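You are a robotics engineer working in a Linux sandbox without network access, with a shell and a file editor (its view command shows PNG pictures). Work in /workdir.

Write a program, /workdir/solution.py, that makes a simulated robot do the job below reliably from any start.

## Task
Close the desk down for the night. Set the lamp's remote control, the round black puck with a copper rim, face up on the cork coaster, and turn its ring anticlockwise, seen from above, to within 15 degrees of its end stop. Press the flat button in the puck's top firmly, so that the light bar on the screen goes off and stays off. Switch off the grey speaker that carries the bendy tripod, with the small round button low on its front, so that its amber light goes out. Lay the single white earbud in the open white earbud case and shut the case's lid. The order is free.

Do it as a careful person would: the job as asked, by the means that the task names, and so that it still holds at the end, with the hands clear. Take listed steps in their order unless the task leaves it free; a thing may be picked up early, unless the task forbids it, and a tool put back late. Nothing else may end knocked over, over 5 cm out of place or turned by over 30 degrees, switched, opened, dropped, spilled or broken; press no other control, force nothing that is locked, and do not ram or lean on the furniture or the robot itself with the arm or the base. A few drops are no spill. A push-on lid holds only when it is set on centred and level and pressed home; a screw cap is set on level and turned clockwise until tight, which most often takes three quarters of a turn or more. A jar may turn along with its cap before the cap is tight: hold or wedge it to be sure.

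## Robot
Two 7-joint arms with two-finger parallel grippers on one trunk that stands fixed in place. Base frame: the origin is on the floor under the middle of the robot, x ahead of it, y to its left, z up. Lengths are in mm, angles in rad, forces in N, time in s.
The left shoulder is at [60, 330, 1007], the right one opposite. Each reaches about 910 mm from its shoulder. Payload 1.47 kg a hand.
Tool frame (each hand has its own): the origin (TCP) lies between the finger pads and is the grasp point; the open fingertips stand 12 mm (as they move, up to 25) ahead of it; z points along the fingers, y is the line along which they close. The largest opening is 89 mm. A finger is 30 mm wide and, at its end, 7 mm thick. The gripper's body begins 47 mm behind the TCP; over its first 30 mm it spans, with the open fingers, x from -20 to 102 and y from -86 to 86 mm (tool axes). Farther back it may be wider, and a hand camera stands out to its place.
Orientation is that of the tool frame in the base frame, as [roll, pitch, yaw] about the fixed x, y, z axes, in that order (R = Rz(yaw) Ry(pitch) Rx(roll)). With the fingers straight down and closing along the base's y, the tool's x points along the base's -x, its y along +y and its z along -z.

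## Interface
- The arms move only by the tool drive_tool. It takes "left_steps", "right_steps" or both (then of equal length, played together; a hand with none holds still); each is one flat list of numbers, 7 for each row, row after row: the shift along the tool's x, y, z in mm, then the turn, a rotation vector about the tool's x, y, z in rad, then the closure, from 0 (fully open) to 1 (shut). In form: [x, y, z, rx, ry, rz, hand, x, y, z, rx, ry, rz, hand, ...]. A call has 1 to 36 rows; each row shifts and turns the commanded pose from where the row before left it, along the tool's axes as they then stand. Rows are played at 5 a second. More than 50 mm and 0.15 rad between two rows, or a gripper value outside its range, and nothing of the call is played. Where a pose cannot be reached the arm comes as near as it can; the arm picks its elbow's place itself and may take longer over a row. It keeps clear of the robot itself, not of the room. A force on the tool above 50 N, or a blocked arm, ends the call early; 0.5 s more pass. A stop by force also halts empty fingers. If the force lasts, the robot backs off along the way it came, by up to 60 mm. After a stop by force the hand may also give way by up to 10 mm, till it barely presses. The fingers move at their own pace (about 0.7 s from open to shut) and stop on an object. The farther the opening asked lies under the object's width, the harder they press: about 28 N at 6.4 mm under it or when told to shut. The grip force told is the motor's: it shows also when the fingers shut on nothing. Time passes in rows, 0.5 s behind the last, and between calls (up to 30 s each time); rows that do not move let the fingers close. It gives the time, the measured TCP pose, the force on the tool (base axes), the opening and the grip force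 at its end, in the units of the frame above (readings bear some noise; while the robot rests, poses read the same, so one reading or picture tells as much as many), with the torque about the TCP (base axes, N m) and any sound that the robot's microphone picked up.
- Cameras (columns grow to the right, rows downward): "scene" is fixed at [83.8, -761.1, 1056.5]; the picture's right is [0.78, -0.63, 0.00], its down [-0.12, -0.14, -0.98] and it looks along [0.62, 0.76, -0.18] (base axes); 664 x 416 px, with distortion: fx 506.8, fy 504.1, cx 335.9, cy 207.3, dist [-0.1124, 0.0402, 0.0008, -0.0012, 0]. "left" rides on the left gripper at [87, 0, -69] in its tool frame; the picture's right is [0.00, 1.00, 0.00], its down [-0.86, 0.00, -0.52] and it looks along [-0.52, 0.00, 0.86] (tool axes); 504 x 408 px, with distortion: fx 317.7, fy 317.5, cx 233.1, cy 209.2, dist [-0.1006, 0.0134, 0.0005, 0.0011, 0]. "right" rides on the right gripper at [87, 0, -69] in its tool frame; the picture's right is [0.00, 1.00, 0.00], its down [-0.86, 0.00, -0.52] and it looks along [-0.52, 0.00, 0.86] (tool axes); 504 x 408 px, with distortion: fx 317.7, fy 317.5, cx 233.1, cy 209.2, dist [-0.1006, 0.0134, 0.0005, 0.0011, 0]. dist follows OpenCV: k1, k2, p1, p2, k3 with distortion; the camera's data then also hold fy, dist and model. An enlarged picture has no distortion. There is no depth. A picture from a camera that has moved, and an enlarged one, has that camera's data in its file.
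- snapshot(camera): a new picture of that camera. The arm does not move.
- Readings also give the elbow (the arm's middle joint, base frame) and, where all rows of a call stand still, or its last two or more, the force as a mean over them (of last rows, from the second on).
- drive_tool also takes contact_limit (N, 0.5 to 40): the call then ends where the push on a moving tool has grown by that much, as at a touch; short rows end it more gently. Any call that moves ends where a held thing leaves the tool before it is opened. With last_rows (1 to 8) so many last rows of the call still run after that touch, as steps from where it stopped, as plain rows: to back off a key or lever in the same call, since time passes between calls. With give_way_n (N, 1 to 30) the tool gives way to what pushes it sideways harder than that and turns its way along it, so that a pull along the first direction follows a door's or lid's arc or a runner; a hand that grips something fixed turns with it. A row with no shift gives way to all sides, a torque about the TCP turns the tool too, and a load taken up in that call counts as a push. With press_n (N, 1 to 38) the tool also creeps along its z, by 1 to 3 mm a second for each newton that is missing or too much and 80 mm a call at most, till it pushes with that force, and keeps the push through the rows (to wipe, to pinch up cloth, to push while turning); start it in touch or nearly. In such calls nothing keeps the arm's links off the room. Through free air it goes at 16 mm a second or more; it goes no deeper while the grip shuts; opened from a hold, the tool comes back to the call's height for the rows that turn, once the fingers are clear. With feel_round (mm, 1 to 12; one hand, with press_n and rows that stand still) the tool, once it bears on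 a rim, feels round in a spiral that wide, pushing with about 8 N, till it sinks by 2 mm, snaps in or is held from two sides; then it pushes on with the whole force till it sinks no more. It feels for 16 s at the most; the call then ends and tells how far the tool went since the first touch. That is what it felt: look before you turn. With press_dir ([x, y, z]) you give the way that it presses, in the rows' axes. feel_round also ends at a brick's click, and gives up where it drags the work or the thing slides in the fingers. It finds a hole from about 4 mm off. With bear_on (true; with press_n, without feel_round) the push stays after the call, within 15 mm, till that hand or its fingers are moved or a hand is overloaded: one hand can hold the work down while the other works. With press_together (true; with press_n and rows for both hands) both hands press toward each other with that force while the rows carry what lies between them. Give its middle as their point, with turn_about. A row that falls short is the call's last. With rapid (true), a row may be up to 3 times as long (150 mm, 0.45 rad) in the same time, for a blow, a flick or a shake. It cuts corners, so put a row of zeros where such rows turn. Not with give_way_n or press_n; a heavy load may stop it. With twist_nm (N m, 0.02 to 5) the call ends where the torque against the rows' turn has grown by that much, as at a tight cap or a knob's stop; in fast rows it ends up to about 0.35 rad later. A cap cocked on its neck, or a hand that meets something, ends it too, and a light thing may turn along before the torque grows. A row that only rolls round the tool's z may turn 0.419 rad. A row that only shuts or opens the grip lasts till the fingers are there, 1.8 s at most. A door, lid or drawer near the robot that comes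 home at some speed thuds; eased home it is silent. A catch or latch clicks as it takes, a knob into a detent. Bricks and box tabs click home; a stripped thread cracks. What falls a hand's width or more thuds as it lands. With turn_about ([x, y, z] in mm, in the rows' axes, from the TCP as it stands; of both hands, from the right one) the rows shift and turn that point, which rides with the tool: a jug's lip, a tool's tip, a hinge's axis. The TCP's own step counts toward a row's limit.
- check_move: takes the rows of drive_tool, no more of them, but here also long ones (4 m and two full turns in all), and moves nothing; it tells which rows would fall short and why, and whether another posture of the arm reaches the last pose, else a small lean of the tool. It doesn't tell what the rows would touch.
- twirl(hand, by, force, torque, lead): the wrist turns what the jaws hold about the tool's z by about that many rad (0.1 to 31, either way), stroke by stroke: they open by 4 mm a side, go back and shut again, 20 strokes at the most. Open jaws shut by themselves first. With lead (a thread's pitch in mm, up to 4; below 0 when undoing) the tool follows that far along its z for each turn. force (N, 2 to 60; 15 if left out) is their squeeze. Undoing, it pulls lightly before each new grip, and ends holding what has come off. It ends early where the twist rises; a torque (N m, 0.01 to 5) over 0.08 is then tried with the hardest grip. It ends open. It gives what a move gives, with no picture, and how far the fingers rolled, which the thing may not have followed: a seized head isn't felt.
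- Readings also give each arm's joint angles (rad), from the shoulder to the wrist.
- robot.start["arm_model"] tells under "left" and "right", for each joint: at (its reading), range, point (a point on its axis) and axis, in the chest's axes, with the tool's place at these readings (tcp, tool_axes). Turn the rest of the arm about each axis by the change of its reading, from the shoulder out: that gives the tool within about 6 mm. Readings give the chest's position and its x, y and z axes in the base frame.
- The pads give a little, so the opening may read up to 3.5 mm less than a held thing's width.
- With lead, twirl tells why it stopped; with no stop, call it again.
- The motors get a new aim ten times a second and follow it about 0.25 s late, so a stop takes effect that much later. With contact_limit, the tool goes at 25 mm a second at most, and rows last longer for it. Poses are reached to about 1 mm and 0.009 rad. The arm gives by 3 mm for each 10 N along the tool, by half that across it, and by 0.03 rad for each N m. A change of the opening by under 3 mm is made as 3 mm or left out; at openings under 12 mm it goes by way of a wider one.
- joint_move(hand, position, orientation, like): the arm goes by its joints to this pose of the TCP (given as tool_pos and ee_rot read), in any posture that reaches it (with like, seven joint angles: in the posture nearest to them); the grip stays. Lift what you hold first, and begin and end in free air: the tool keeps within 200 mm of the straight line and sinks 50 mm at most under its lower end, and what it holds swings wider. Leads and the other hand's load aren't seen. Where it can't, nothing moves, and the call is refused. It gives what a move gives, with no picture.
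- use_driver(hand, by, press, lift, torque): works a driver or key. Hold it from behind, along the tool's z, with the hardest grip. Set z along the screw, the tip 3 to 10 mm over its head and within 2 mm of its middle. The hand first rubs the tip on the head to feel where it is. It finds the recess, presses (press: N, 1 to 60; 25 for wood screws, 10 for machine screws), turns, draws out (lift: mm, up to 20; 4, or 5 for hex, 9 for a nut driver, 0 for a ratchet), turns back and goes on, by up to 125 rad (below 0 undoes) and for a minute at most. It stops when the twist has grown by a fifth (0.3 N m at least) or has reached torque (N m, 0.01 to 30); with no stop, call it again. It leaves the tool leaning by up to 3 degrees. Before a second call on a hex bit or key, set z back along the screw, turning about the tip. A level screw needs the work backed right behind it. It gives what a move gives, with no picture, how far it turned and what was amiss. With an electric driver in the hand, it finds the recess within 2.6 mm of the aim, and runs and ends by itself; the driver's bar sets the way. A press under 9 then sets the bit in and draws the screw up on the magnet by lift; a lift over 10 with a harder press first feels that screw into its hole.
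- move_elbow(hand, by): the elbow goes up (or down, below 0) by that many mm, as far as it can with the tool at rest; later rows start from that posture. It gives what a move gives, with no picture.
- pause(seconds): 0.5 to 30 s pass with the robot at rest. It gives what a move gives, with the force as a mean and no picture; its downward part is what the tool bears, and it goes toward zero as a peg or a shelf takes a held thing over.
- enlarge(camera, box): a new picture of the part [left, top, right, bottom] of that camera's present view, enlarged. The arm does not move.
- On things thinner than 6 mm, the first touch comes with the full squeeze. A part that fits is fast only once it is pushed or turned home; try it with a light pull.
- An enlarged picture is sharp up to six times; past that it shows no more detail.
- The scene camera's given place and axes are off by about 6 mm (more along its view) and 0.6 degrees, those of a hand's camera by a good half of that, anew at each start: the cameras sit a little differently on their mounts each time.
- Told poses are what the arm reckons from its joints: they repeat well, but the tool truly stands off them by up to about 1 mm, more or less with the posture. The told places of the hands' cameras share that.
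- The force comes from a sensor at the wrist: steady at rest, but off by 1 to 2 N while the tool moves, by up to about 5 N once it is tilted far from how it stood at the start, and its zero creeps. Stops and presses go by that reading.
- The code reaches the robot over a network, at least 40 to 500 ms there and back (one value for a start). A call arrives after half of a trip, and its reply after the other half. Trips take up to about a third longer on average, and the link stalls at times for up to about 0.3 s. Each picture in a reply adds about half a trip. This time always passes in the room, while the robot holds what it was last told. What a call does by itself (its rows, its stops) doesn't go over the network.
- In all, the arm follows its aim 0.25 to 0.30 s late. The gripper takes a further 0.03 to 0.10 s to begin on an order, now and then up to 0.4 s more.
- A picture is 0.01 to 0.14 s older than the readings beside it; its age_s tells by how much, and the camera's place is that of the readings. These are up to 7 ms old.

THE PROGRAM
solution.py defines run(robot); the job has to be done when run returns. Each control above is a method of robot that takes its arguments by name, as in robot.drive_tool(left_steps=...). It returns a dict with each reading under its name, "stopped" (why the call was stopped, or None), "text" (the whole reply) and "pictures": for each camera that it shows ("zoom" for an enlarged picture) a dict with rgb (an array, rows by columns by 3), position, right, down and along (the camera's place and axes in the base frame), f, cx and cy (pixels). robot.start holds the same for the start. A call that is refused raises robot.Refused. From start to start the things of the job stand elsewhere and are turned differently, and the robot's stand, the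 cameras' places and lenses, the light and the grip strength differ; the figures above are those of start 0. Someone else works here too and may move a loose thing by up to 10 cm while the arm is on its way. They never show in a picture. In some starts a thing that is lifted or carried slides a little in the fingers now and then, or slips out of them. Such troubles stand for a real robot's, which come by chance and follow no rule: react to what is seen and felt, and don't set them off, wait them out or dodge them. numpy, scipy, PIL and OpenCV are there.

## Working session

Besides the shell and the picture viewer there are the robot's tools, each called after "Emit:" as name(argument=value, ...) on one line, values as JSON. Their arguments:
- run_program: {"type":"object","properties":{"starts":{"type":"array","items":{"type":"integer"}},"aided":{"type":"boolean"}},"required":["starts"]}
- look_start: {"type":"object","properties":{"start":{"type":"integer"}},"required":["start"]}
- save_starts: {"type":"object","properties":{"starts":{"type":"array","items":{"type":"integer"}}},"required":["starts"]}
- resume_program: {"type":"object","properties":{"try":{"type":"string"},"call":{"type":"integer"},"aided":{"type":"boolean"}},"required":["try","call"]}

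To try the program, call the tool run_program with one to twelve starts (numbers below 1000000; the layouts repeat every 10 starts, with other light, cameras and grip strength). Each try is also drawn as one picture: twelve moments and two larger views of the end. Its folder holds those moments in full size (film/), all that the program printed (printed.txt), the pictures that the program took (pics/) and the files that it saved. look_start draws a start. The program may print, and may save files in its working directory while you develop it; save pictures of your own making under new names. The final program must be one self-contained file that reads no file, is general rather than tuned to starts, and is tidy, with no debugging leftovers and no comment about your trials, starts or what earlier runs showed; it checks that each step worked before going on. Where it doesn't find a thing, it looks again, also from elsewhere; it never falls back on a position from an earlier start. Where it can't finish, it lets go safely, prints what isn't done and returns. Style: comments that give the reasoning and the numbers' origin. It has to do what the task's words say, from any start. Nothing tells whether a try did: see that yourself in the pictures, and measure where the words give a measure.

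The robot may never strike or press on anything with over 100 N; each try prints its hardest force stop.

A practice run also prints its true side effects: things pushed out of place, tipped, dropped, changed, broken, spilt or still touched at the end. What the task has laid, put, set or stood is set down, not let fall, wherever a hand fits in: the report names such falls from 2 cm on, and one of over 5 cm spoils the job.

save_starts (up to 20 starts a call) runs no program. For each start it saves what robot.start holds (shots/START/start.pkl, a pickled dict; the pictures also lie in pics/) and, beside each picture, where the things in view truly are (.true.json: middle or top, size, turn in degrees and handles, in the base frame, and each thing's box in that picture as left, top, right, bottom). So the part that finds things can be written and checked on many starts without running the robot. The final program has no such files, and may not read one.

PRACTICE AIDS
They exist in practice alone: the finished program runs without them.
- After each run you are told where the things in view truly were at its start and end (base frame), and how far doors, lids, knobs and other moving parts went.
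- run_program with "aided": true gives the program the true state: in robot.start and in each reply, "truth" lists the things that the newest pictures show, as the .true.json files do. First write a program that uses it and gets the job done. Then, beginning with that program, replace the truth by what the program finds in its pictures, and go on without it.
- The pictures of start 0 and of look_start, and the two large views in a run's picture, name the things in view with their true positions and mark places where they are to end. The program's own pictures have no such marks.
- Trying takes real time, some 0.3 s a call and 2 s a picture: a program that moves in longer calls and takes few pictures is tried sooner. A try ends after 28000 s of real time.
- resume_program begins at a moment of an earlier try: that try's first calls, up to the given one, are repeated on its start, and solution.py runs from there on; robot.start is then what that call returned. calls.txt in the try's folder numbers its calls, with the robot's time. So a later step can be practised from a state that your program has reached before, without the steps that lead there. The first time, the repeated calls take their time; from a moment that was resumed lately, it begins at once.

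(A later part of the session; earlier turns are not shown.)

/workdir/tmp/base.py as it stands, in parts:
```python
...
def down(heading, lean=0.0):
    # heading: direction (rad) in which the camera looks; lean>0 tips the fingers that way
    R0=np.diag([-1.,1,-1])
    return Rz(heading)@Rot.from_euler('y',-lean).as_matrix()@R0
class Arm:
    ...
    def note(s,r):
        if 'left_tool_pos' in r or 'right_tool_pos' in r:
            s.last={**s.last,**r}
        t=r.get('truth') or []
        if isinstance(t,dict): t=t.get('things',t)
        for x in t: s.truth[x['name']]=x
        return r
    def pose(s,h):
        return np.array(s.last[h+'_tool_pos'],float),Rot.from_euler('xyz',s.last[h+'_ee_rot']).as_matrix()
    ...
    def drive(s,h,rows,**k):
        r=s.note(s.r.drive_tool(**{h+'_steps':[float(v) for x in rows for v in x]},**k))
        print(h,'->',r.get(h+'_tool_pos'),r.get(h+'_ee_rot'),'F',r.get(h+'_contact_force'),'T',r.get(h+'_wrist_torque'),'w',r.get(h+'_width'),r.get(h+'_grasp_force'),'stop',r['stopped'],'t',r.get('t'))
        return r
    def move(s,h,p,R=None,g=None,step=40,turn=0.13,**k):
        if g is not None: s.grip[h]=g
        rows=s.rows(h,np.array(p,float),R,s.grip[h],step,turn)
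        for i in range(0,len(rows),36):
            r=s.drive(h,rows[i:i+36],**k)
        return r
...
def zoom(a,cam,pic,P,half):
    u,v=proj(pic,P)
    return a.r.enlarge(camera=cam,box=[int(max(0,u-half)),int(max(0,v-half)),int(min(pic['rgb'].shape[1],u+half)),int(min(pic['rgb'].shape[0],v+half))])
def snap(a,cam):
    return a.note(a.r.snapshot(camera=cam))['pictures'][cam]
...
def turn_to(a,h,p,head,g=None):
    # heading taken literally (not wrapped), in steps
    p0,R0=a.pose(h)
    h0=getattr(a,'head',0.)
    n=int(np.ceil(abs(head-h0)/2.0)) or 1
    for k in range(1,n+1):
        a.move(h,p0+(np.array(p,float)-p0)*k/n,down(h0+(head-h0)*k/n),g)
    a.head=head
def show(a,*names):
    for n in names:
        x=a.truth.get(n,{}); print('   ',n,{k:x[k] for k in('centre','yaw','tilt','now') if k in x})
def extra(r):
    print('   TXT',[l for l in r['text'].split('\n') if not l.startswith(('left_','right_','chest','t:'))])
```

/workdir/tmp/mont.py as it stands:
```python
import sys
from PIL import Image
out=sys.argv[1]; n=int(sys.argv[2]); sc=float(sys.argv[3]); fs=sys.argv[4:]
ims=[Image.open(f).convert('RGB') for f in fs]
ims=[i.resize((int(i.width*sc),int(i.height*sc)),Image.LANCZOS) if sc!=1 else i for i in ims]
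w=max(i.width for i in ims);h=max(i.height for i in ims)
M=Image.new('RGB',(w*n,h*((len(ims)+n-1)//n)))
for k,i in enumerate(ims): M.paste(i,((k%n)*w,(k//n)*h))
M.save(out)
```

View /workdir/tmp/m.png

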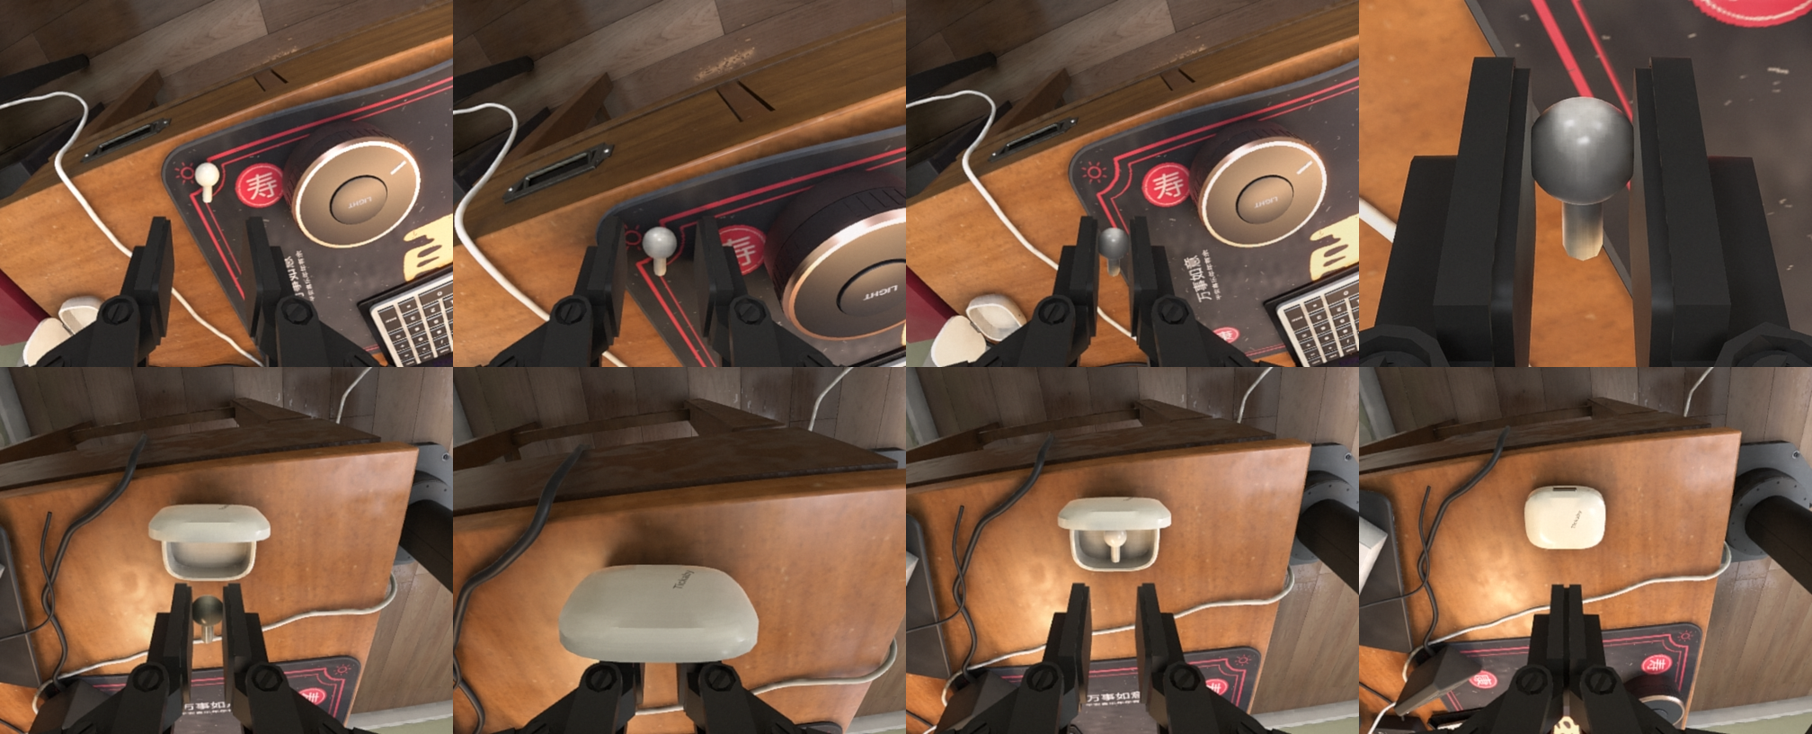

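Emit:
run_program(starts=[0], aided=true)

```text
start 0: the program ran to its end; ended at 78 s after 64 calls; force stops 0; side effects: none; picture: runs/005_start0/film.png
truly, at the start (base frame, mm): lamp controller middle [560.0, -120.0, 771.0], turned -90.0 degrees; coaster middle [570.0, 20.0, 766.0], turned -90.0 degrees; brightness ring middle [560.0, -120.0, 787.0], turned to 150.0 degrees (shut 0.0, open 180.0); lamp button middle [560.0, -120.0, 794.0], slid to -0.0 (shut 0.0, open 2.0); bench speaker power button middle [771.0, -368.0, 920.0], slid to -0.0 (shut 0.0, open 2.0); earbud middle [533.0, -199.0, 768.0], turned 68.0 degrees; earbud case middle [628.0, -354.0, 767.0], turned 173.0 degrees; earbud case lid middle [624.0, -386.0, 795.0], turned to 100.0 degrees (shut 0.0, open 105.0); paper towel middle [540.0, 177.0, 768.0], its own corners [[470.0, 132.0, 760.0], [490.0, 118.0, 784.0], [588.0, 108.0, 768.0], [569.0, 105.0, 763.0]], 53% lying open; menu key middle [683.0, 72.0, 774.0], slid to -0.0 (shut 0.0, open 1.0); second ctrl key middle [688.0, 44.0, 774.0], slid to -0.0 (shut 0.0, open 1.0); second alt key middle [678.0, 97.0, 774.0], slid to -0.0 (shut 0.0, open 1.0); left key middle [693.0, 17.0, 774.0], slid to -0.0 (shut 0.0, open 1.0); down key middle [697.0, -2.0, 774.0], slid to -0.0 (shut 0.0, open 1.0); second shift key middle [706.0, 55.0, 775.0], slid to -0.0 (shut 0.0, open 1.0); slash key middle [701.0, 85.0, 775.0], slid to -0.0 (shut 0.0, open 1.0)
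truly, at the end (base frame, mm): lamp controller middle [568.0, 4.0, 777.0], turned 77.0 degrees; coaster middle [570.0, 20.0, 766.0], turned -90.0 degrees; brightness ring middle [568.0, 4.0, 793.0], turned to 150.2 degrees (shut 0.0, open 180.0); lamp button middle [568.0, 4.0, 800.0], slid to -0.0 (shut 0.0, open 2.0); bench speaker power button middle [771.0, -368.0, 920.0], slid to -0.0 (shut 0.0, open 2.0); earbud middle [533.0, -199.0, 768.0], turned 68.0 degrees; earbud case middle [628.0, -354.0, 767.0], turned 173.0 degrees; earbud case lid middle [624.0, -386.0, 795.0], turned to 100.0 degrees (shut 0.0, open 105.0); keypad stop key middle [713.0, -80.0, 774.0], slid to -0.0 (shut 0.0, open 1.0); keypad zero key middle [707.0, -52.0, 774.0], slid to -0.0 (shut 0.0, open 1.0); keypad enter key middle [726.0, -96.0, 774.0], slid to -0.0 (shut 0.0, open 1.0); right key middle [701.0, -20.0, 774.0], slid to -0.0 (shut 0.0, open 1.0); down key middle [697.0, -2.0, 774.0], slid to -0.0 (shut 0.0, open 1.0); keypad three key middle [732.0, -76.0, 775.0], slid to -0.0 (shut 0.0, open 1.0); keypad two key middle [729.0, -57.0, 775.0], slid to -0.0 (shut 0.0, open 1.0); left key middle [693.0, 17.0, 774.0], slid to -0.0 (shut 0.0, open 1.0)
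truly, parts that move: brightness ring turns from 0 (shut) to 180 (open) degrees: 150 at the start, 150 to 150.2 on the way, 150.2 at the end; lamp button slides from 0 (shut) to 2 (open) mm: -0 at the start, -0 to -0 on the way, -0 at the end; bench speaker power button slides from 0 (shut) to 2 (open) mm: -0 at the start, -0 to -0 on the way, -0 at the end; earbud case lid turns from 0 (shut) to 105 (open) degrees: 100 at the start, 100 to 100 on the way, 100 at the end; menu key slides from 0 (shut) to 1 (open) mm: -0 at the start, -0 to -0 on the way, -0 at the end; second ctrl key slides from 0 (shut) to 1 (open) mm: -0 at the start, -0 to -0 on the way, -0 at the end; second alt key slides from 0 (shut) to 1 (open) mm: -0 at the start, -0 to -0 on the way, -0 at the end; left key slides from 0 (shut) to 1 (open) mm: -0 at the start, -0 to -0 on the way, -0 at the end
854.9] [3.14, 0.005, -3.124] F [-0.3, 0.1, 0.4] T [-0.01, -0.06, 0.0] w 0.0 22.5 stop None t 62.5
   TXT ['right hand out of reach, approached as far as the arm can: row 1 (row 1: joint 7 at its end (1 is at the shoulder); short by 35.0 mm and 0.017 rad)', "right joints allow a turn about the tool's z of: [0.0, -6.109]"]
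    lamp button {'centre': [568.0, 4.0, 800.0], 'now': -0.0}
right -> [559.6, 7.0, 853.7] [3.14, 0.005, -3.124] F [0.0, 0.0, 0.2] T [0.0, -0.01, 0.01] w 0.0 22.4 stop None t 63.7
   TXT ['right hand out of reach, approached as far as the arm can: row 1 (row 1: joint 7 at its end (1 is at the shoulder); short by 34.0 mm and 0.017 rad)', "right joints allow a turn about the tool's z of: [0.0, -6.109]"]
    lamp button {'centre': [568.0, 4.0, 800.0], 'now': -0.0}
right -> [559.6, 7.1, 852.3] [3.14, 0.003, -3.124] F [-0.3, 0.1, 0.3] T [0.0, -0.06, 0.01] w 0.0 22.4 stop None t 64.9
   TXT ['right hand out of reach, approached as far as the arm can: row 1 (row 1: joint 7 at its end (1 is at the shoulder); short by 34.0 mm and 0.017 rad)', "right joints allow a turn about the tool's z of: [0.0, -6.109]"]
    lamp button {'centre': [568.0, 4.0, 800.0], 'now': -0.0}
right -> [562.2, 10.0, 842.1] [3.14, 0.003, -3.115] F [-0.3, 0.2, -0.3] T [-0.02, -0.07, 0.01] w 0.0 22.9 stop None t 66.1
   TXT ['right hand out of reach, approached as far as the arm can: row 1 (row 1: joint 7 at its end (1 is at the shoulder); short by 24.0 mm and 0.017 rad)', "right joints allow a turn about the tool's z of: [0.0, -6.109]"]
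    lamp button {'centre': [568.0, 4.0, 800.0], 'now': -0.0}
right -> [562.0, 11.0, 840.3] [3.138, 0.003, -3.115] F [-0.4, 0.2, 0.3] T [-0.02, -0.06, 0.01] w 0.0 22.7 stop None t 67.4
   TXT ['right hand out of reach, approached as far as the arm can: row 1 (row 1: joint 7 at its end (1 is at the shoulder); short by 23.0 mm and 0.035 rad)', "right joints allow a turn about the tool's z of: [0.0, -6.109]"]
    lamp button {'centre': [568.0, 4.0, 800.0], 'now': -0.0}
right -> [562.3, 12.5, 850.0] [3.131, 0.0, -3.108] F [-0.4, 0.2, 0.6] T [-0.04, -0.07, -0.01] w 0.0 22.8 stop None t 68.6
right -> [449.0, -149.7, 999.6] [3.14, 0.0, -3.136] F [-0.1, 0.3, 0.3] T [-0.02, 0.0, 0.0] w 0.0 22.4 stop None t 71.3
right -> [500.9, -151.0, 1000.4] [-3.135, 1.106, 3.141] F [0.0, 1.8, -0.2] T [-0.12, -0.04, -0.22] w 0.0 22.5 stop None t 74.4
right -> [450.1, -149.5, 1000.3] [-3.138, 0.0, 3.14] F [-0.4, 0.0, 0.2] T [0.01, -0.07, 0.0] w 0.0 22.4 stop None t 77.6
```

```bash
cd /workdir; grep -v "TXT" runs/005_start0/printed.txt | cut -c1-150 | sed -n 5,24p; P=runs/005_start0/pics; ls $P | grep png | tr '\n' ' '
```

```text
right -> [559.4, -119.6, 849.8] [3.14, -0.007, 3.138] F [0.2, 0.0, 0.1] T [0.01, 0.02, 0.01] w 88.8 0.1 stop None t 12.0
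right -> [560.9, -120.5, 797.4] [3.14, -0.003, 3.14] F [-0.1, 0.2, -0.1] T [-0.03, -0.02, 0.01] w 88.8 0.0 stop None t 13.4
right -> [560.5, -120.1, 798.4] [3.14, -0.003, 3.14] F [-0.3, 0.2, 2.7] T [0.02, 0.02, 0.0] w 72.3 27.4 stop None t 15.1
right -> [559.0, -120.2, 822.3] [-3.138, 0.003, -3.134] F [0.1, -0.5, -1.2] T [0.09, 0.01, 0.0] w 72.3 27.4 stop None t 16.1
[-0.1, 0.0, -1.5]
    lamp controller {'centre': [559.0, -120.0, 795.0], 'yaw': -90.0, 'tilt': 0}
    brightness ring {'centre': [559.0, -120.0, 811.0], 'now': 150.2}
right -> [569.0, -2.9, 823.8] [3.137, 0.0, 3.14] F [-0.1, 0.0, -1.5] T [0.01, -0.02, 0.01] w 72.3 27.5 stop None t 20.0
right -> [566.9, 3.6, 816.7] [3.136, 0.0, -3.135] F [-0.1, 0.0, -1.4] T [0.0, -0.03, -0.01] w 72.3 27.3 stop None t 23.0
    lamp controller {'centre': [567.0, 4.0, 789.0], 'yaw': -90.0, 'tilt': 0}
    brightness ring {'centre': [567.0, 4.0, 804.0], 'now': 150.2}
    coaster {'centre': [570.0, 20.0, 766.0], 'yaw': -90.0, 'tilt': 0}
right -> [567.8, 3.9, 815.9] [3.14, 0.004, -2.646] F [-0.2, 0.0, -1.5] T [0.0, -0.02, 0.01] w 72.3 27.8 stop None t 25.2
    lamp controller {'centre': [567.0, 4.0, 788.0], 'yaw': -62.0, 'tilt': 0}
    brightness ring {'centre': [567.0, 4.0, 804.0], 'now': 150.2}
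    coaster {'centre': [570.0, 20.0, 766.0], 'yaw': -90.0, 'tilt': 0}
right -> [567.7, 4.0, 816.1] [3.14, 0.003, -2.154] F [-0.2, -0.2, -1.5] T [0.02, -0.04, 0.0] w 72.3 27.1 stop None t 27.5
    lamp controller {'centre': [567.0, 3.0, 788.0], 'yaw': -34.0, 'tilt': 0}
    brightness ring {'centre': [567.0, 3.0, 804.0], 'now': 150.2}
    coaster {'centre': [570.0, 20.0, 766.0], 'yaw': -90.0, 'tilt': 0}
000_left.png 000_right.png 000_scene.png 005_right.png 006_scene.png 009_right.png 015_right.png 018_right.png 020_right.png 023_right.png 025_right.png 027_right.png 030_right.png 032_right.png 035_right.png 041_right.png 042_zoom.png 046_right.png 047_scene.png 053_scene.png 055_scene.png 057_scene.png 059_scene.png 061_scene.png 063_scene.png 065_scene.png 067_right.png 068_zoom.png 072_right.png 073_scene.png 
```

```bash
cd /workdir; cat >> tmp/base.py <<'E'
def ori(head,tilt=0.,tdir=0.):
    ax=np.array([np.sin(tdir),-np.cos(tdir),0])
    return Rot.from_rotvec(ax*tilt).as_matrix()@down(head)
def J(a): print('    J',a.last['right_joint angles'],a.last['right_elbow'])
E
cat tmp/base.py > solution.py; cat >> solution.py <<'E'
def run(robot):
    a=Arm(robot); T=a.truth; H='right'; d=np.radians
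    a.move('left',[380,330,1100])
    c=np.array(T['lamp controller']['centre']); k=np.array(T['coaster']['centre']); b=np.array(T['bench speaker power button']['handles'][0])
    def lamp():
        turn_to(a,H,[450,-200,1000],d(90)); a.move(H,[560,-200,1080],ori(d(90),d(90),d(-10))); J(a); p=snap(a,H); snap(a,'scene'); a.move(H,[450,-200,1000],down(d(90)))
    lamp()
    turn_to(a,H,[450,-200,1000],d(180))
    a.move(H,[560,-200,1000],ori(d(180),d(31))); J(a); snap(a,H)
    a.move(H,[560,-300,1000],ori(d(180),d(80))); J(a); snap(a,H)
    n=np.array([0.956,-0.292,0]); R=ori(d(180-17),d(80),d(-17))
    a.move(H,b-n*120+[0,0,20],R,1.0); J(a); p=snap(a,H); zoom(a,H,p,b+[15,50,0],110)
    a.move(H,b-R[:,2]*(24+10),R); J(a); snap(a,H); snap(a,'scene')
    for s in (2,0,-1,-2,-3,-4,-5):
        r=a.move(H,b-R[:,2]*(24+s),R); extra(r); snap(a,H); show(a,'bench speaker power button')
    r=a.move(H,b-n*120+[0,0,20],R,1.0); extra(r); p=snap(a,H); zoom(a,H,p,b+[15,50,0],110)
    a.move(H,[500,-200,1000],down(d(180)))
    turn_to(a,H,[c[0],c[1],850],d(60),0.0)
    a.move(H,[c[0],c[1],781+17.5],down(d(60)))
    a.grip[H]=1; r=a.drive(H,[[0]*6+[1]])
    a.move(H,[c[0],c[1],781+17.5+25],down(d(60)))
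    a.move(H,[k[0],k[1],781+17.5+25],down(d(60))); J(a)
    r=a.move(H,[k[0],k[1],781+17.5+0],down(d(60)),contact_limit=3,step=3)
    snap(a,H); show(a,'lamp controller','brightness ring','coaster')
    for i in range(6):
        r=a.drive(H,[[0,0,0,0,0,-np.radians(7),1]]*4+[[0]*6+[1]]*2,press_n=6); extra(r)
        snap(a,H); show(a,'lamp controller','brightness ring','coaster')
    a.grip[H]=0; r=a.drive(H,[[0]*6+[0]]); a.head=np.radians(228)
    a.move(H,[k[0],k[1],880],None)
    turn_to(a,H,[k[0],k[1],880],d(180),1.0)
    zoom(a,H,snap(a,H),k+[0,0,30],90)
    lamp()
    a.move(H,[k[0],k[1],802+24+30],down(d(90)))
    a.move(H,[k[0],k[1],802+24+5],down(d(90)))
    for z in (1,0,-1,-2,-3,-4,-5):
        r=a.move(H,[k[0],k[1],802+24+z],down(d(90))); extra(r)
        snap(a,H); show(a,'lamp button')
    a.move(H,[k[0],k[1],880],down(d(90)))
    turn_to(a,H,[k[0],k[1],880],d(180),1.0)
    zoom(a,H,snap(a,H),k+[0,0,30],90)
    lamp()
    print('.'*1500)
E
```

```text
(no output)
```

Emit:
run_program(starts=[0], aided=true)

```text
start 0: the program ran to its end; ended at 106 s after 90 calls; force stops 0; side effects: lamp dial was dropped, not set down; picture: runs/006_start0/film.png
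truly, at the start (base frame, mm): lamp controller middle [560.0, -120.0, 771.0], turned -90.0 degrees; coaster middle [570.0, 20.0, 766.0], turned -90.0 degrees; brightness ring middle [560.0, -120.0, 787.0], turned to 150.0 degrees (shut 0.0, open 180.0); lamp button middle [560.0, -120.0, 794.0], slid to -0.0 (shut 0.0, open 2.0); bench speaker power button middle [771.0, -368.0, 920.0], slid to -0.0 (shut 0.0, open 2.0); earbud middle [533.0, -199.0, 768.0], turned 68.0 degrees; earbud case middle [628.0, -354.0, 767.0], turned 173.0 degrees; earbud case lid middle [624.0, -386.0, 795.0], turned to 100.0 degrees (shut 0.0, open 105.0); paper towel middle [540.0, 177.0, 768.0], its own corners [[470.0, 132.0, 760.0], [490.0, 118.0, 784.0], [588.0, 108.0, 768.0], [569.0, 105.0, 763.0]], 53% lying open; menu key middle [683.0, 72.0, 774.0], slid to -0.0 (shut 0.0, open 1.0); second ctrl key middle [688.0, 44.0, 774.0], slid to -0.0 (shut 0.0, open 1.0); second alt key middle [678.0, 97.0, 774.0], slid to -0.0 (shut 0.0, open 1.0); left key middle [693.0, 17.0, 774.0], slid to -0.0 (shut 0.0, open 1.0); down key middle [697.0, -2.0, 774.0], slid to -0.0 (shut 0.0, open 1.0); second shift key middle [706.0, 55.0, 775.0], slid to -0.0 (shut 0.0, open 1.0); slash key middle [701.0, 85.0, 775.0], slid to -0.0 (shut 0.0, open 1.0)
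truly, at the end (base frame, mm): lamp controller middle [3.0, -201.0, 54.0], turned -171.0 degrees; coaster middle [568.0, 23.0, 766.0], turned -90.0 degrees; brightness ring middle [3.0, -201.0, 69.0], turned to 20.5 degrees (shut 0.0, open 180.0); lamp button middle [3.0, -201.0, 77.0], slid to -0.0 (shut 0.0, open 2.0); bench speaker power button middle [776.0, -381.0, 921.0], slid to -0.0 (shut 0.0, open 2.0); earbud middle [533.0, -199.0, 768.0], turned 68.0 degrees; earbud case middle [628.0, -354.0, 767.0], turned 173.0 degrees; earbud case lid middle [624.0, -386.0, 795.0], turned to 100.0 degrees (shut 0.0, open 105.0); charging cable middle [550.0, -393.0, 713.0]; keypad stop key middle [713.0, -80.0, 774.0], slid to -0.0 (shut 0.0, open 1.0); keypad enter key middle [726.0, -96.0, 774.0], slid to -0.0 (shut 0.0, open 1.0); keypad zero key middle [707.0, -52.0, 774.0], slid to -0.0 (shut 0.0, open 1.0); keypad three key middle [732.0, -76.0, 775.0], slid to -0.0 (shut 0.0, open 1.0); right key middle [701.0, -20.0, 774.0], slid to -0.0 (shut 0.0, open 1.0); keypad two key middle [729.0, -57.0, 775.0], slid to -0.0 (shut 0.0, open 1.0); down key middle [697.0, -2.0, 774.0], slid to -0.0 (shut 0.0, open 1.0)
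truly, parts that move: brightness ring turns from 0 (shut) to 180 (open) degrees: 150 at the start, 19.6 to 150 on the way, 20.5 at the end; lamp button slides from 0 (shut) to 2 (open) mm: -0 at the start, -0 to -0 on the way, -0 at the end; bench speaker power button slides from 0 (shut) to 2 (open) mm: -0 at the start, -0 to 0.6 on the way, -0 at the end; earbud case lid turns from 0 (shut) to 105 (open) degrees: 100 at the start, 100 to 100 on the way, 100 at the end; menu key slides from 0 (shut) to 1 (open) mm: -0 at the start, -0 to -0 on the way, -0 at the end; second ctrl key slides from 0 (shut) to 1 (open) mm: -0 at the start, -0 to -0 on the way, -0 at the end; second alt key slides from 0 (shut) to 1 (open) mm: -0 at the start, -0 to -0 on the way, -0 at the end; left key slides from 0 (shut) to 1 (open) mm: -0 at the start, -0 to -0 on the way, -0 at the end
s at the shoulder); short by 37.0 mm and 0.017 rad)', "right joints allow a turn about the tool's z of: [3.84, -2.269]"]
    lamp button {'centre': [543.0, -20.0, 865.0], 'now': -0.0}
right -> [543.0, -21.3, 876.4] [-3.111, 0.019, -1.567] F [-0.1, 0.2, -1.5] T [-0.02, -0.02, 0.0] w 71.9 27.3 stop None t 94.6
right -> [542.9, -20.2, 876.8] [-3.107, 0.021, -1.508] F [-0.4, 0.3, -1.8] T [-0.05, -0.06, 0.02] w 71.9 27.0 stop None t 95.7
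right -> [449.1, -200.1, 999.6] [-3.141, 0.0, -1.571] F [-0.6, -0.4, -1.6] T [0.05, -0.1, 0.01] w 71.9 27.0 stop None t 98.3
right -> [560.7, -199.6, 1079.5] [-1.573, -0.173, -1.745] F [-0.2, 2.2, -2.5] T [0.0, -0.1, -0.27] w 71.9 27.4 stop None t 101.8
    J [-1.457, -0.393, 2.033, 2.541, 0.88, -1.037, 1.323] [91.1, -191.9, 1269.1]
right -> [450.7, -200.9, 1000.4] [-3.14, -0.002, -1.569] F [-0.1, -0.1, -0.2] T [0.0, -0.02, 0.0] w 0.0 22.1 stop stopped in row 13 (right hand): the held thing left the tool; the commanded pose is now the measured one t 105.9
............................................................................................................................................................................................................................................................................................................................................................................................................................................................................................................................................................................................................................................................................................................................................................................................................................................................................................................................................................................................................................................................................................................................................................................................................................................................................................................................................................................................................................................................................................................................................................
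```

```bash
cd /workdir; grep -v "TXT \[\"right joints allow a turn about the tool's z of: [^\"]*\"\]" runs/006_start0/printed.txt | cut -c1-200 | sed -e 's/right -> //; s/stop None//; s/right hand out of reach, approached as far as the arm can//' | cut -c1-150 | sed -n 2,66p
```

```text
[449.9, -199.9, 999.4] [3.138, -0.007, -1.569] F [0.1, -0.2, -0.3] T [0.03, 0.02, 0.01] w 88.8 0.1  t 5.8
[559.9, -200.3, 1080.5] [-1.572, -0.169, -1.746] F [0.3, 2.0, -0.6] T [-0.01, -0.11, -0.26] w 88.8 0.1  t 9.2
    J [-1.171, -0.967, 1.581, 2.66, 0.534, -0.668, 2.019] [15.1, -86.9, 1172.9]
[450.2, -200.8, 999.7] [-3.14, -0.002, -1.567] F [0.0, -0.4, 0.0] T [0.08, 0.0, 0.01] w 88.8 0.0  t 13.1
[449.8, -199.6, 999.9] [-3.14, -0.005, -0.002] F [0.1, 0.0, 0.0] T [0.02, 0.01, 0.0] w 88.8 0.1  t 16.4
[559.8, -200.0, 999.3] [3.14, -0.534, 0.0] F [0.1, 0.6, 0.0] T [-0.07, 0.01, -0.02] w 88.8 0.1  t 18.4
    J [-0.452, -0.227, 0.721, 2.339, -0.007, 0.461, 0.302] [51.0, -287.0, 1301.1]
[559.8, -300.2, 1000.5] [-3.136, -1.394, -0.002] F [0.2, 1.3, -0.2] T [-0.03, -0.05, -0.16] w 88.8 0.0  t 20.8
    J [-0.894, 0.333, 1.096, 2.758, 0.232, -1.232, -0.344] [170.8, -393.0, 1275.8]
[654.2, -332.7, 939.3] [-3.14, -1.4, -0.298] F [0.4, 1.6, -1.0] T [-0.08, -0.16, -0.22] w 0.0 22.8  t 22.4
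    J [-0.482, 0.812, 0.826, 2.255, 0.482, -1.422, -0.625] [288.0, -406.0, 1183.0]
[736.3, -356.9, 926.3] [-3.136, -1.398, -0.304] F [0.4, 1.6, -0.8] T [-0.07, -0.13, -0.19] w 0.0 22.6  t 24.4
    J [-0.422, 0.942, 0.74, 1.934, 0.426, -1.243, -0.7] [311.9, -404.0, 1148.1]
[743.3, -359.8, 925.2] [-3.134, -1.4, -0.305] F [0.1, 1.6, -0.4] T [-0.06, -0.07, -0.2] w 0.0 22.6  t 25.9
    bench speaker power button {'centre': [771.0, -368.0, 920.0], 'now': -0.0}
[745.7, -359.6, 924.0] [-3.141, -1.393, -0.299] F [-0.6, 1.2, -0.3] T [-0.06, -0.08, -0.19] w 0.0 22.0  t 27.2
   TXT ["right joints allow a turn about the tool's z of: [5.061, -5.411]", 'heard: click']
    bench speaker power button {'centre': [772.0, -371.0, 920.0], 'now': -0.0}
[746.4, -360.2, 923.9] [3.14, -1.395, -0.296] F [0.1, 1.5, -0.5] T [-0.06, -0.08, -0.18] w 0.0 22.7  t 28.4
    bench speaker power button {'centre': [776.0, -381.0, 921.0], 'now': -0.0}
[747.1, -360.9, 923.8] [3.14, -1.395, -0.296] F [0.1, 1.6, -0.5] T [-0.07, -0.09, -0.19] w 0.0 22.4  t 29.6
    bench speaker power button {'centre': [776.0, -381.0, 921.0], 'now': -0.0}
[748.0, -361.6, 923.8] [3.14, -1.395, -0.296] F [-0.1, 1.5, -0.2] T [-0.05, -0.05, -0.17] w 0.0 22.8  t 30.8
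    bench speaker power button {'centre': [776.0, -381.0, 921.0], 'now': -0.0}
[749.1, -360.7, 923.2] [3.127, -1.4, -0.279] F [0.5, 0.8, -0.5] T [-0.03, -0.06, -0.14] w 0.0 22.9  t 32.0
    bench speaker power button {'centre': [776.0, -381.0, 921.0], 'now': -0.0}
[750.0, -362.0, 923.3] [3.135, -1.398, -0.286] F [0.3, 1.5, -0.5] T [-0.04, -0.08, -0.2] w 0.0 22.7  t 33.2
    bench speaker power button {'centre': [776.0, -381.0, 921.0], 'now': -0.0}
[653.4, -331.2, 940.5] [-3.123, -1.391, -0.318] F [0.4, 1.6, -0.5] T [-0.07, -0.08, -0.21] w 0.0 22.9  t 34.9
[499.9, -199.8, 999.8] [-3.14, -0.002, 0.005] F [0.7, -0.5, 0.8] T [0.08, 0.09, -0.01] w 0.0 22.8  t 38.4
[530.3, -160.5, 924.4] [3.138, 0.0, -1.051] F [-0.3, 0.2, 0.0] T [-0.01, -0.04, 0.0] w 88.8 0.1  t 41.0
[560.3, -120.3, 850.2] [-3.141, 0.001, -2.1] F [-0.3, 0.2, -0.1] T [-0.01, -0.04, -0.01] w 88.8 0.1  t 43.5
[560.4, -120.0, 798.4] [-3.141, 0.0, -2.089] F [-0.2, -0.3, 0.5] T [0.03, -0.05, 0.0] w 88.8 0.1  t 44.8
[560.3, -119.6, 798.5] [3.14, 0.0, -2.087] F [-0.3, 0.0, 0.4] T [0.01, -0.05, 0.0] w 72.3 27.8  t 46.6
[559.1, -120.1, 823.3] [3.14, 0.0, -2.096] F [-0.2, -0.1, -1.5] T [0.01, -0.04, 0.0] w 72.3 27.8  t 47.6
[564.9, -60.5, 824.4] [-3.136, 0.004, -2.096] F [-0.1, 0.1, -1.5] T [-0.01, -0.02, 0.0] w 72.3 27.7  t 49.6
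    J [0.368, 1.326, 0.796, 0.447, 2.368, -1.491, -0.361] [320.1, -189.1, 1042.0]
[563.9, -54.2, 821.8] [-3.136, 0.012, -2.1] F [-0.1, 0.0, -1.4] T [0.0, -0.02, 0.02] w 72.3 27.9  t 51.3
    lamp controller {'centre': [564.0, -54.0, 795.0], 'yaw': -91.0, 'tilt': 1}
    brightness ring {'centre': [564.0, -54.0, 810.0], 'now': 150.0}
    coaster {'centre': [570.0, 20.0, 766.0], 'yaw': -90.0, 'tilt': 0}
[563.8, -53.5, 807.0] [-3.129, 0.005, -1.609] F [-0.3, 0.0, -1.3] T [-0.01, -0.04, 0.01] w 72.3 27.5  t 53.5
    lamp controller {'centre': [564.0, -54.0, 780.0], 'yaw': -63.0, 'tilt': 1}
    brightness ring {'centre': [564.0, -54.0, 795.0], 'now': 150.0}
    coaster {'centre': [570.0, 20.0, 766.0], 'yaw': -90.0, 'tilt': 0}
[564.4, -53.5, 803.0] [-3.121, 0.0, -1.117] F [0.0, -0.5, 4.5] T [0.12, -0.09, 0.0] w 72.3 28.0  t 55.8
    lamp controller {'centre': [565.0, -53.0, 776.0], 'yaw': -53.0, 'tilt': 2}
    brightness ring {'centre': [565.0, -54.0, 791.0], 'now': 131.6}
    coaster {'centre': [570.0, 21.0, 766.0], 'yaw': -90.0, 'tilt': 1}
[564.8, -52.8, 803.6] [-3.126, -0.004, -0.633] F [-0.6, -0.6, 5.6] T [0.13, -0.15, -0.01] w 72.3 27.8  t 58.0
    lamp controller {'centre': [565.0, -53.0, 776.0], 'yaw': -52.0, 'tilt': 2}
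    brightness ring {'centre': [566.0, -53.0, 792.0], 'now': 104.3}
    coaster {'centre': [570.0, 21.0, 767.0], 'yaw': -90.0, 'tilt': 1}
[564.3, -52.5, 803.9] [-3.126, -0.014, -0.142] F [-1.0, -0.7, 5.5] T [0.15, -0.13, 0.01] w 72.3 28.4  t 60.2
    lamp controller {'centre': [565.0, -52.0, 776.0], 'yaw': -52.0, 'tilt': 1}
    brightness ring {'centre': [565.0, -53.0, 792.0], 'now': 76.2}
    coaster {'centre': [570.0, 21.0, 767.0], 'yaw': -90.0, 'tilt': 1}
[564.3, -53.0, 803.9] [-3.135, -0.012, 0.349] F [0.0, 0.3, 4.2] T [0.15, -0.08, -0.02] w 72.3 27.7  t 62.4
    lamp controller {'centre': [565.0, -53.0, 776.0], 'yaw': -51.0, 'tilt': 0}
    brightness ring {'centre': [565.0, -53.0, 792.0], 'now': 49.0}
    coaster {'centre': [569.0, 21.0, 766.0], 'yaw': -90.0, 'tilt': 0}
[562.6, -54.1, 803.3] [3.14, -0.018, 0.831] F [-0.1, -0.6, 4.4] T [0.15, 0.02, 0.02] w 72.3 27.5  t 64.2
   TXT [': row 4 (row 4: joint 6, 7 at its end (1 is at the shoulder); short by 0.0 mm and 0.0 rad)', "right joints allow a turn about the tool
    lamp controller {'centre': [564.0, -53.0, 776.0], 'yaw': -53.0, 'tilt': 2}
    brightness ring {'centre': [563.0, -54.0, 791.0], 'now': 19.6}
```

```bash
cd /workdir; P=runs/006_start0/pics; ls $P | grep png | head -24| tr '\n' ' '; python3 tmp/mont.py tmp/m.png 4 0.9 $(ls $P/*.png | sed -n '4p;6,9p;10p;13p;20p')
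```

```text
000_left.png 000_right.png 000_scene.png 005_right.png 006_scene.png 011_right.png 013_right.png 016_right.png 017_zoom.png 019_right.png 020_scene.png 022_right.png 024_right.png 026_right.png 028_right.png 031_right.png 033_right.png 035_right.png 037_right.png 038_zoom.png 050_right.png 052_right.png 055_right.png 057_right.png 
```

View /workdir/tmp/m.png

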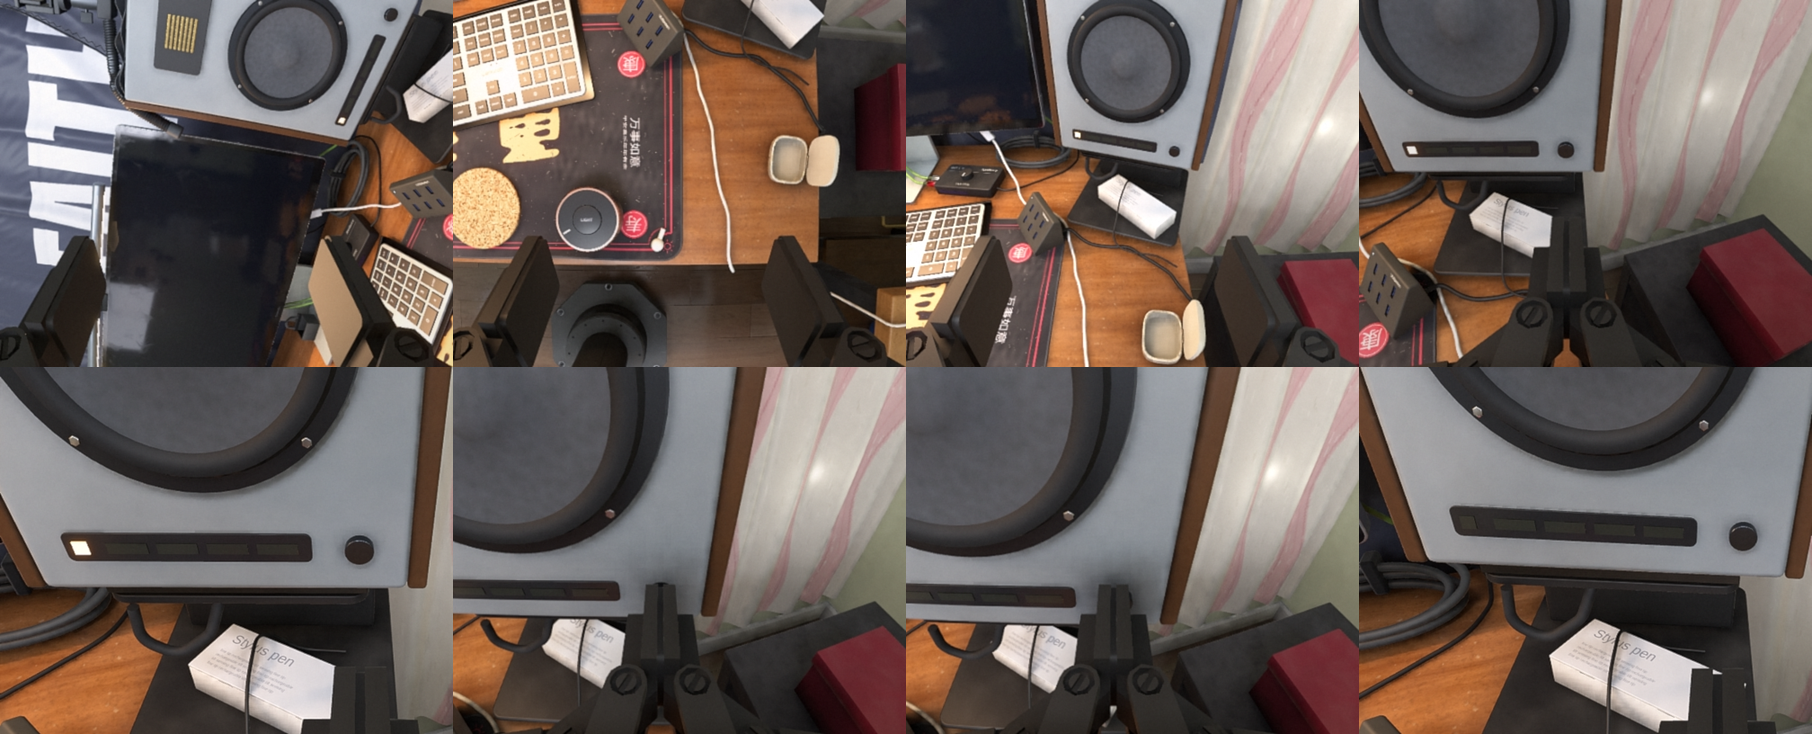

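```bash
cd /workdir; cat >> tmp/base.py <<'E'
from scipy.optimize import least_squares
class Kin:
    def __init__(s,start,h='right'):
        m=start['arm_model'][h]; s.m={k:np.array(v) for k,v in m.items()}
        s.o=np.array(start['chest position'])
    def fk(s,q):
        m=s.m; R=np.eye(3); t=np.zeros(3); pts=[]
        for i in range(7):
            pts.append(R@m['point'][i]+t+s.o)
            Ri=Rot.from_rotvec(m['axis'][i]/np.linalg.norm(m['axis'][i])*(q[i]-m['at'][i])).as_matrix()
            t=t+R@(m['point'][i]-Ri@m['point'][i]); R=R@Ri
        return R@m['tcp']+t+s.o, R@m['tool_axes'].T, np.array(pts)
    def ik(s,p,R):
        lo,hi=s.m['range'].T; best=None
        sh=s.m['point'][0]+s.o; az=np.arctan2(p[1]-sh[1],p[0]-sh[0])
        def res(q):
            pp,RR,_=s.fk(q)
            return np.r_[(pp-p)/2,Rot.from_matrix(RR.T@R).as_rotvec()*200,q[2]*1.0,q[4]*0.3,3*np.maximum(0,q-hi+0.4),3*np.maximum(0,lo+0.4-q)]
        for q7 in (-2,0,2):
            r=least_squares(res,[az,0.4,0,1.6,0,0.8,q7],bounds=(lo,hi))
            if best is None or r.cost<best.cost: best=r
        return best.x,best.cost
def jmove(a,p,R,h='right'):
    if not hasattr(a,'kin'): a.kin=Kin(a.r.start)
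    q,c=a.kin.ik(np.array(p,float),R)
    r=a.note(a.r.joint_move(hand=h,position=[float(v) for v in p],orientation=[float(v) for v in Rot.from_matrix(R).as_euler('xyz')],like=[float(v) for v in q]))
    print('JM',np.round(q,2),round(c,2),'->',r[h+'_joint angles'],r[h+'_tool_pos'],r['t'],r['stopped'])
    return r
E
cat > tmp/t.py <<'E'
exec(open('tmp/base.py').read())
s=pickle.load(open('shots/0/start.pkl','rb')); K=Kin(s); d=np.radians
print(K.fk([-2.187,-0.963,1.798,1.754,0.988,1.281,2.501])[:2])
np.set_printoptions(precision=2,suppress=True)
for p,R in (([670,20,800],down(d(180))),([670,20,800],down(d(90))),([670,20,800],down(d(270))),([670,-30,830],down(d(30))),([530,-200,790],down(d(0))),([730,-400,790],down(d(180))),([500,-200,1000],ori(d(180),d(31))),([745,-360,925],ori(d(163),d(80),d(-17))),([745,-380,925],ori(d(200),d(70),d(20))),([845,-430,925],ori(d(200),d(70),d(20))),([660,-420,955],ori(d(200),d(70),d(20))),([845,-430,925],ori(d(163),d(60),d(-17)))):
    q,c=K.ik(np.array(p,float),R); print(p,q,round(c,2),K.fk(q)[2][[3,5]].round().tolist())
E
python3 tmp/t.py
cat tmp/base.py > solution.py; cat >> solution.py <<'E'
def run(robot):
    a=Arm(robot); T=a.truth; H='right'; d=np.radians
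    a.move('left',[380,330,1100])
    b=np.array(T['bench speaker power button']['handles'][0])
    n=np.array([0.956,-0.292,0]); R=ori(d(180-17),d(70),d(-17))
    jmove(a,[500,-300,1050],ori(d(180),d(31)))
    jmove(a,b-n*120+[0,0,30],R)
    a.move(H,b-n*120+[0,0,30],R,1.0); snap(a,H)
    edge=R@np.array([15,0,23.9])
    a.move(H,b-edge-n*5,R); snap(a,H)
    print(robot.pause(seconds=1)['right_contact_force'])
    for i in range(22):
        r=a.note(robot.drive_tool(right_steps=[*map(float,R.T@n*0.4),0,0,0,1]+[0,0,0,0,0,0,1]*2))
        p,Rm=a.pose(H); e=p+Rm@np.array([15,0,23.9])
        print(i,'depth %.2f'%((e-b)@n),r['right_contact_force'],r.get('heard'),end=' ')
        if i>7:
            snap(a,'scene'); print([(T[k]['centre'],T[k].get('now')) for k in ('bench speaker power button','side tripod leg end') if k in T])
        else: print()
        if r.get('heard'): break
    a.move(H,b-n*120+[0,0,30],R,1.0); snap(a,H)
E
```

```text
(array([ 617.24752907, -354.2629205 ,  860.73897001]), array([[-1.00000001e+00, -2.73424711e-04,  1.00604361e-04],
       [-2.73369533e-04,  9.99999966e-01,  3.49710787e-04],
       [-1.00639966e-04,  3.49653282e-04, -9.99999959e-01]]))
[670, 20, 800] [ 0.52  1.06 -0.    0.9  -0.    1.18  0.52] 0.0 [[304.0, -190.0, 1105.0], [604.0, -18.0, 1047.0]]
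[670, 20, 800] [ 0.52  1.06 -0.    0.9  -0.    1.18  2.09] 0.0 [[304.0, -190.0, 1105.0], [604.0, -18.0, 1047.0]]
[670, 20, 800] [ 0.52  1.06 -0.    0.91 -0.    1.18 -1.05] 0.0 [[304.0, -190.0, 1105.0], [604.0, -18.0, 1047.0]]
[670, -30, 830] [ 0.78  0.97 -0.59  1.1   0.51  1.21  2.85] 0.35 [[269.0, -162.0, 1136.0], [596.0, -47.0, 1077.0]]
[530, -200, 790] [-0.05  0.35  0.32  2.17 -0.18  0.65 -2.74] 0.09 [[209.0, -321.0, 1265.0], [460.0, -230.0, 1037.0]]
[730, -400, 790] [-0.1   0.91  0.    1.2   0.    1.03 -0.1 ] 0.0 [[322.0, -357.0, 1145.0], [654.0, -392.0, 1037.0]]
[500, -200, 1000] [ 0.3  -0.37  0.02  2.51 -0.33  0.5   0.58] 0.01 [[5.0, -346.0, 1299.0], [318.0, -241.0, 1179.0]]
[745, -360, 925] [ 0.13  0.78  0.    1.96  0.49 -1.03 -0.19] 0.01 [[301.0, -298.0, 1179.0], [504.0, -271.0, 894.0]]
[745, -380, 925] [-0.36  0.73 -0.01  1.82 -0.99 -0.82  0.52] 0.04 [[281.0, -412.0, 1189.0], [519.0, -502.0, 947.0]]
[845, -430, 925] [-0.36  1.22 -0.12  0.76 -1.54 -0.74  1.35] 0.11 [[332.0, -439.0, 1058.0], [647.0, -581.0, 994.0]]
[660, -420, 955] [-0.51  0.52 -0.01  2.1  -1.1  -0.93  0.49] 0.05 [[227.0, -423.0, 1235.0], [433.0, -541.0, 977.0]]
[845, -430, 925] [ 0.19  0.85 -0.28  1.5   0.68 -0.23 -0.34] 0.06 [[312.0, -296.0, 1162.0], [614.0, -333.0, 986.0]]
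```

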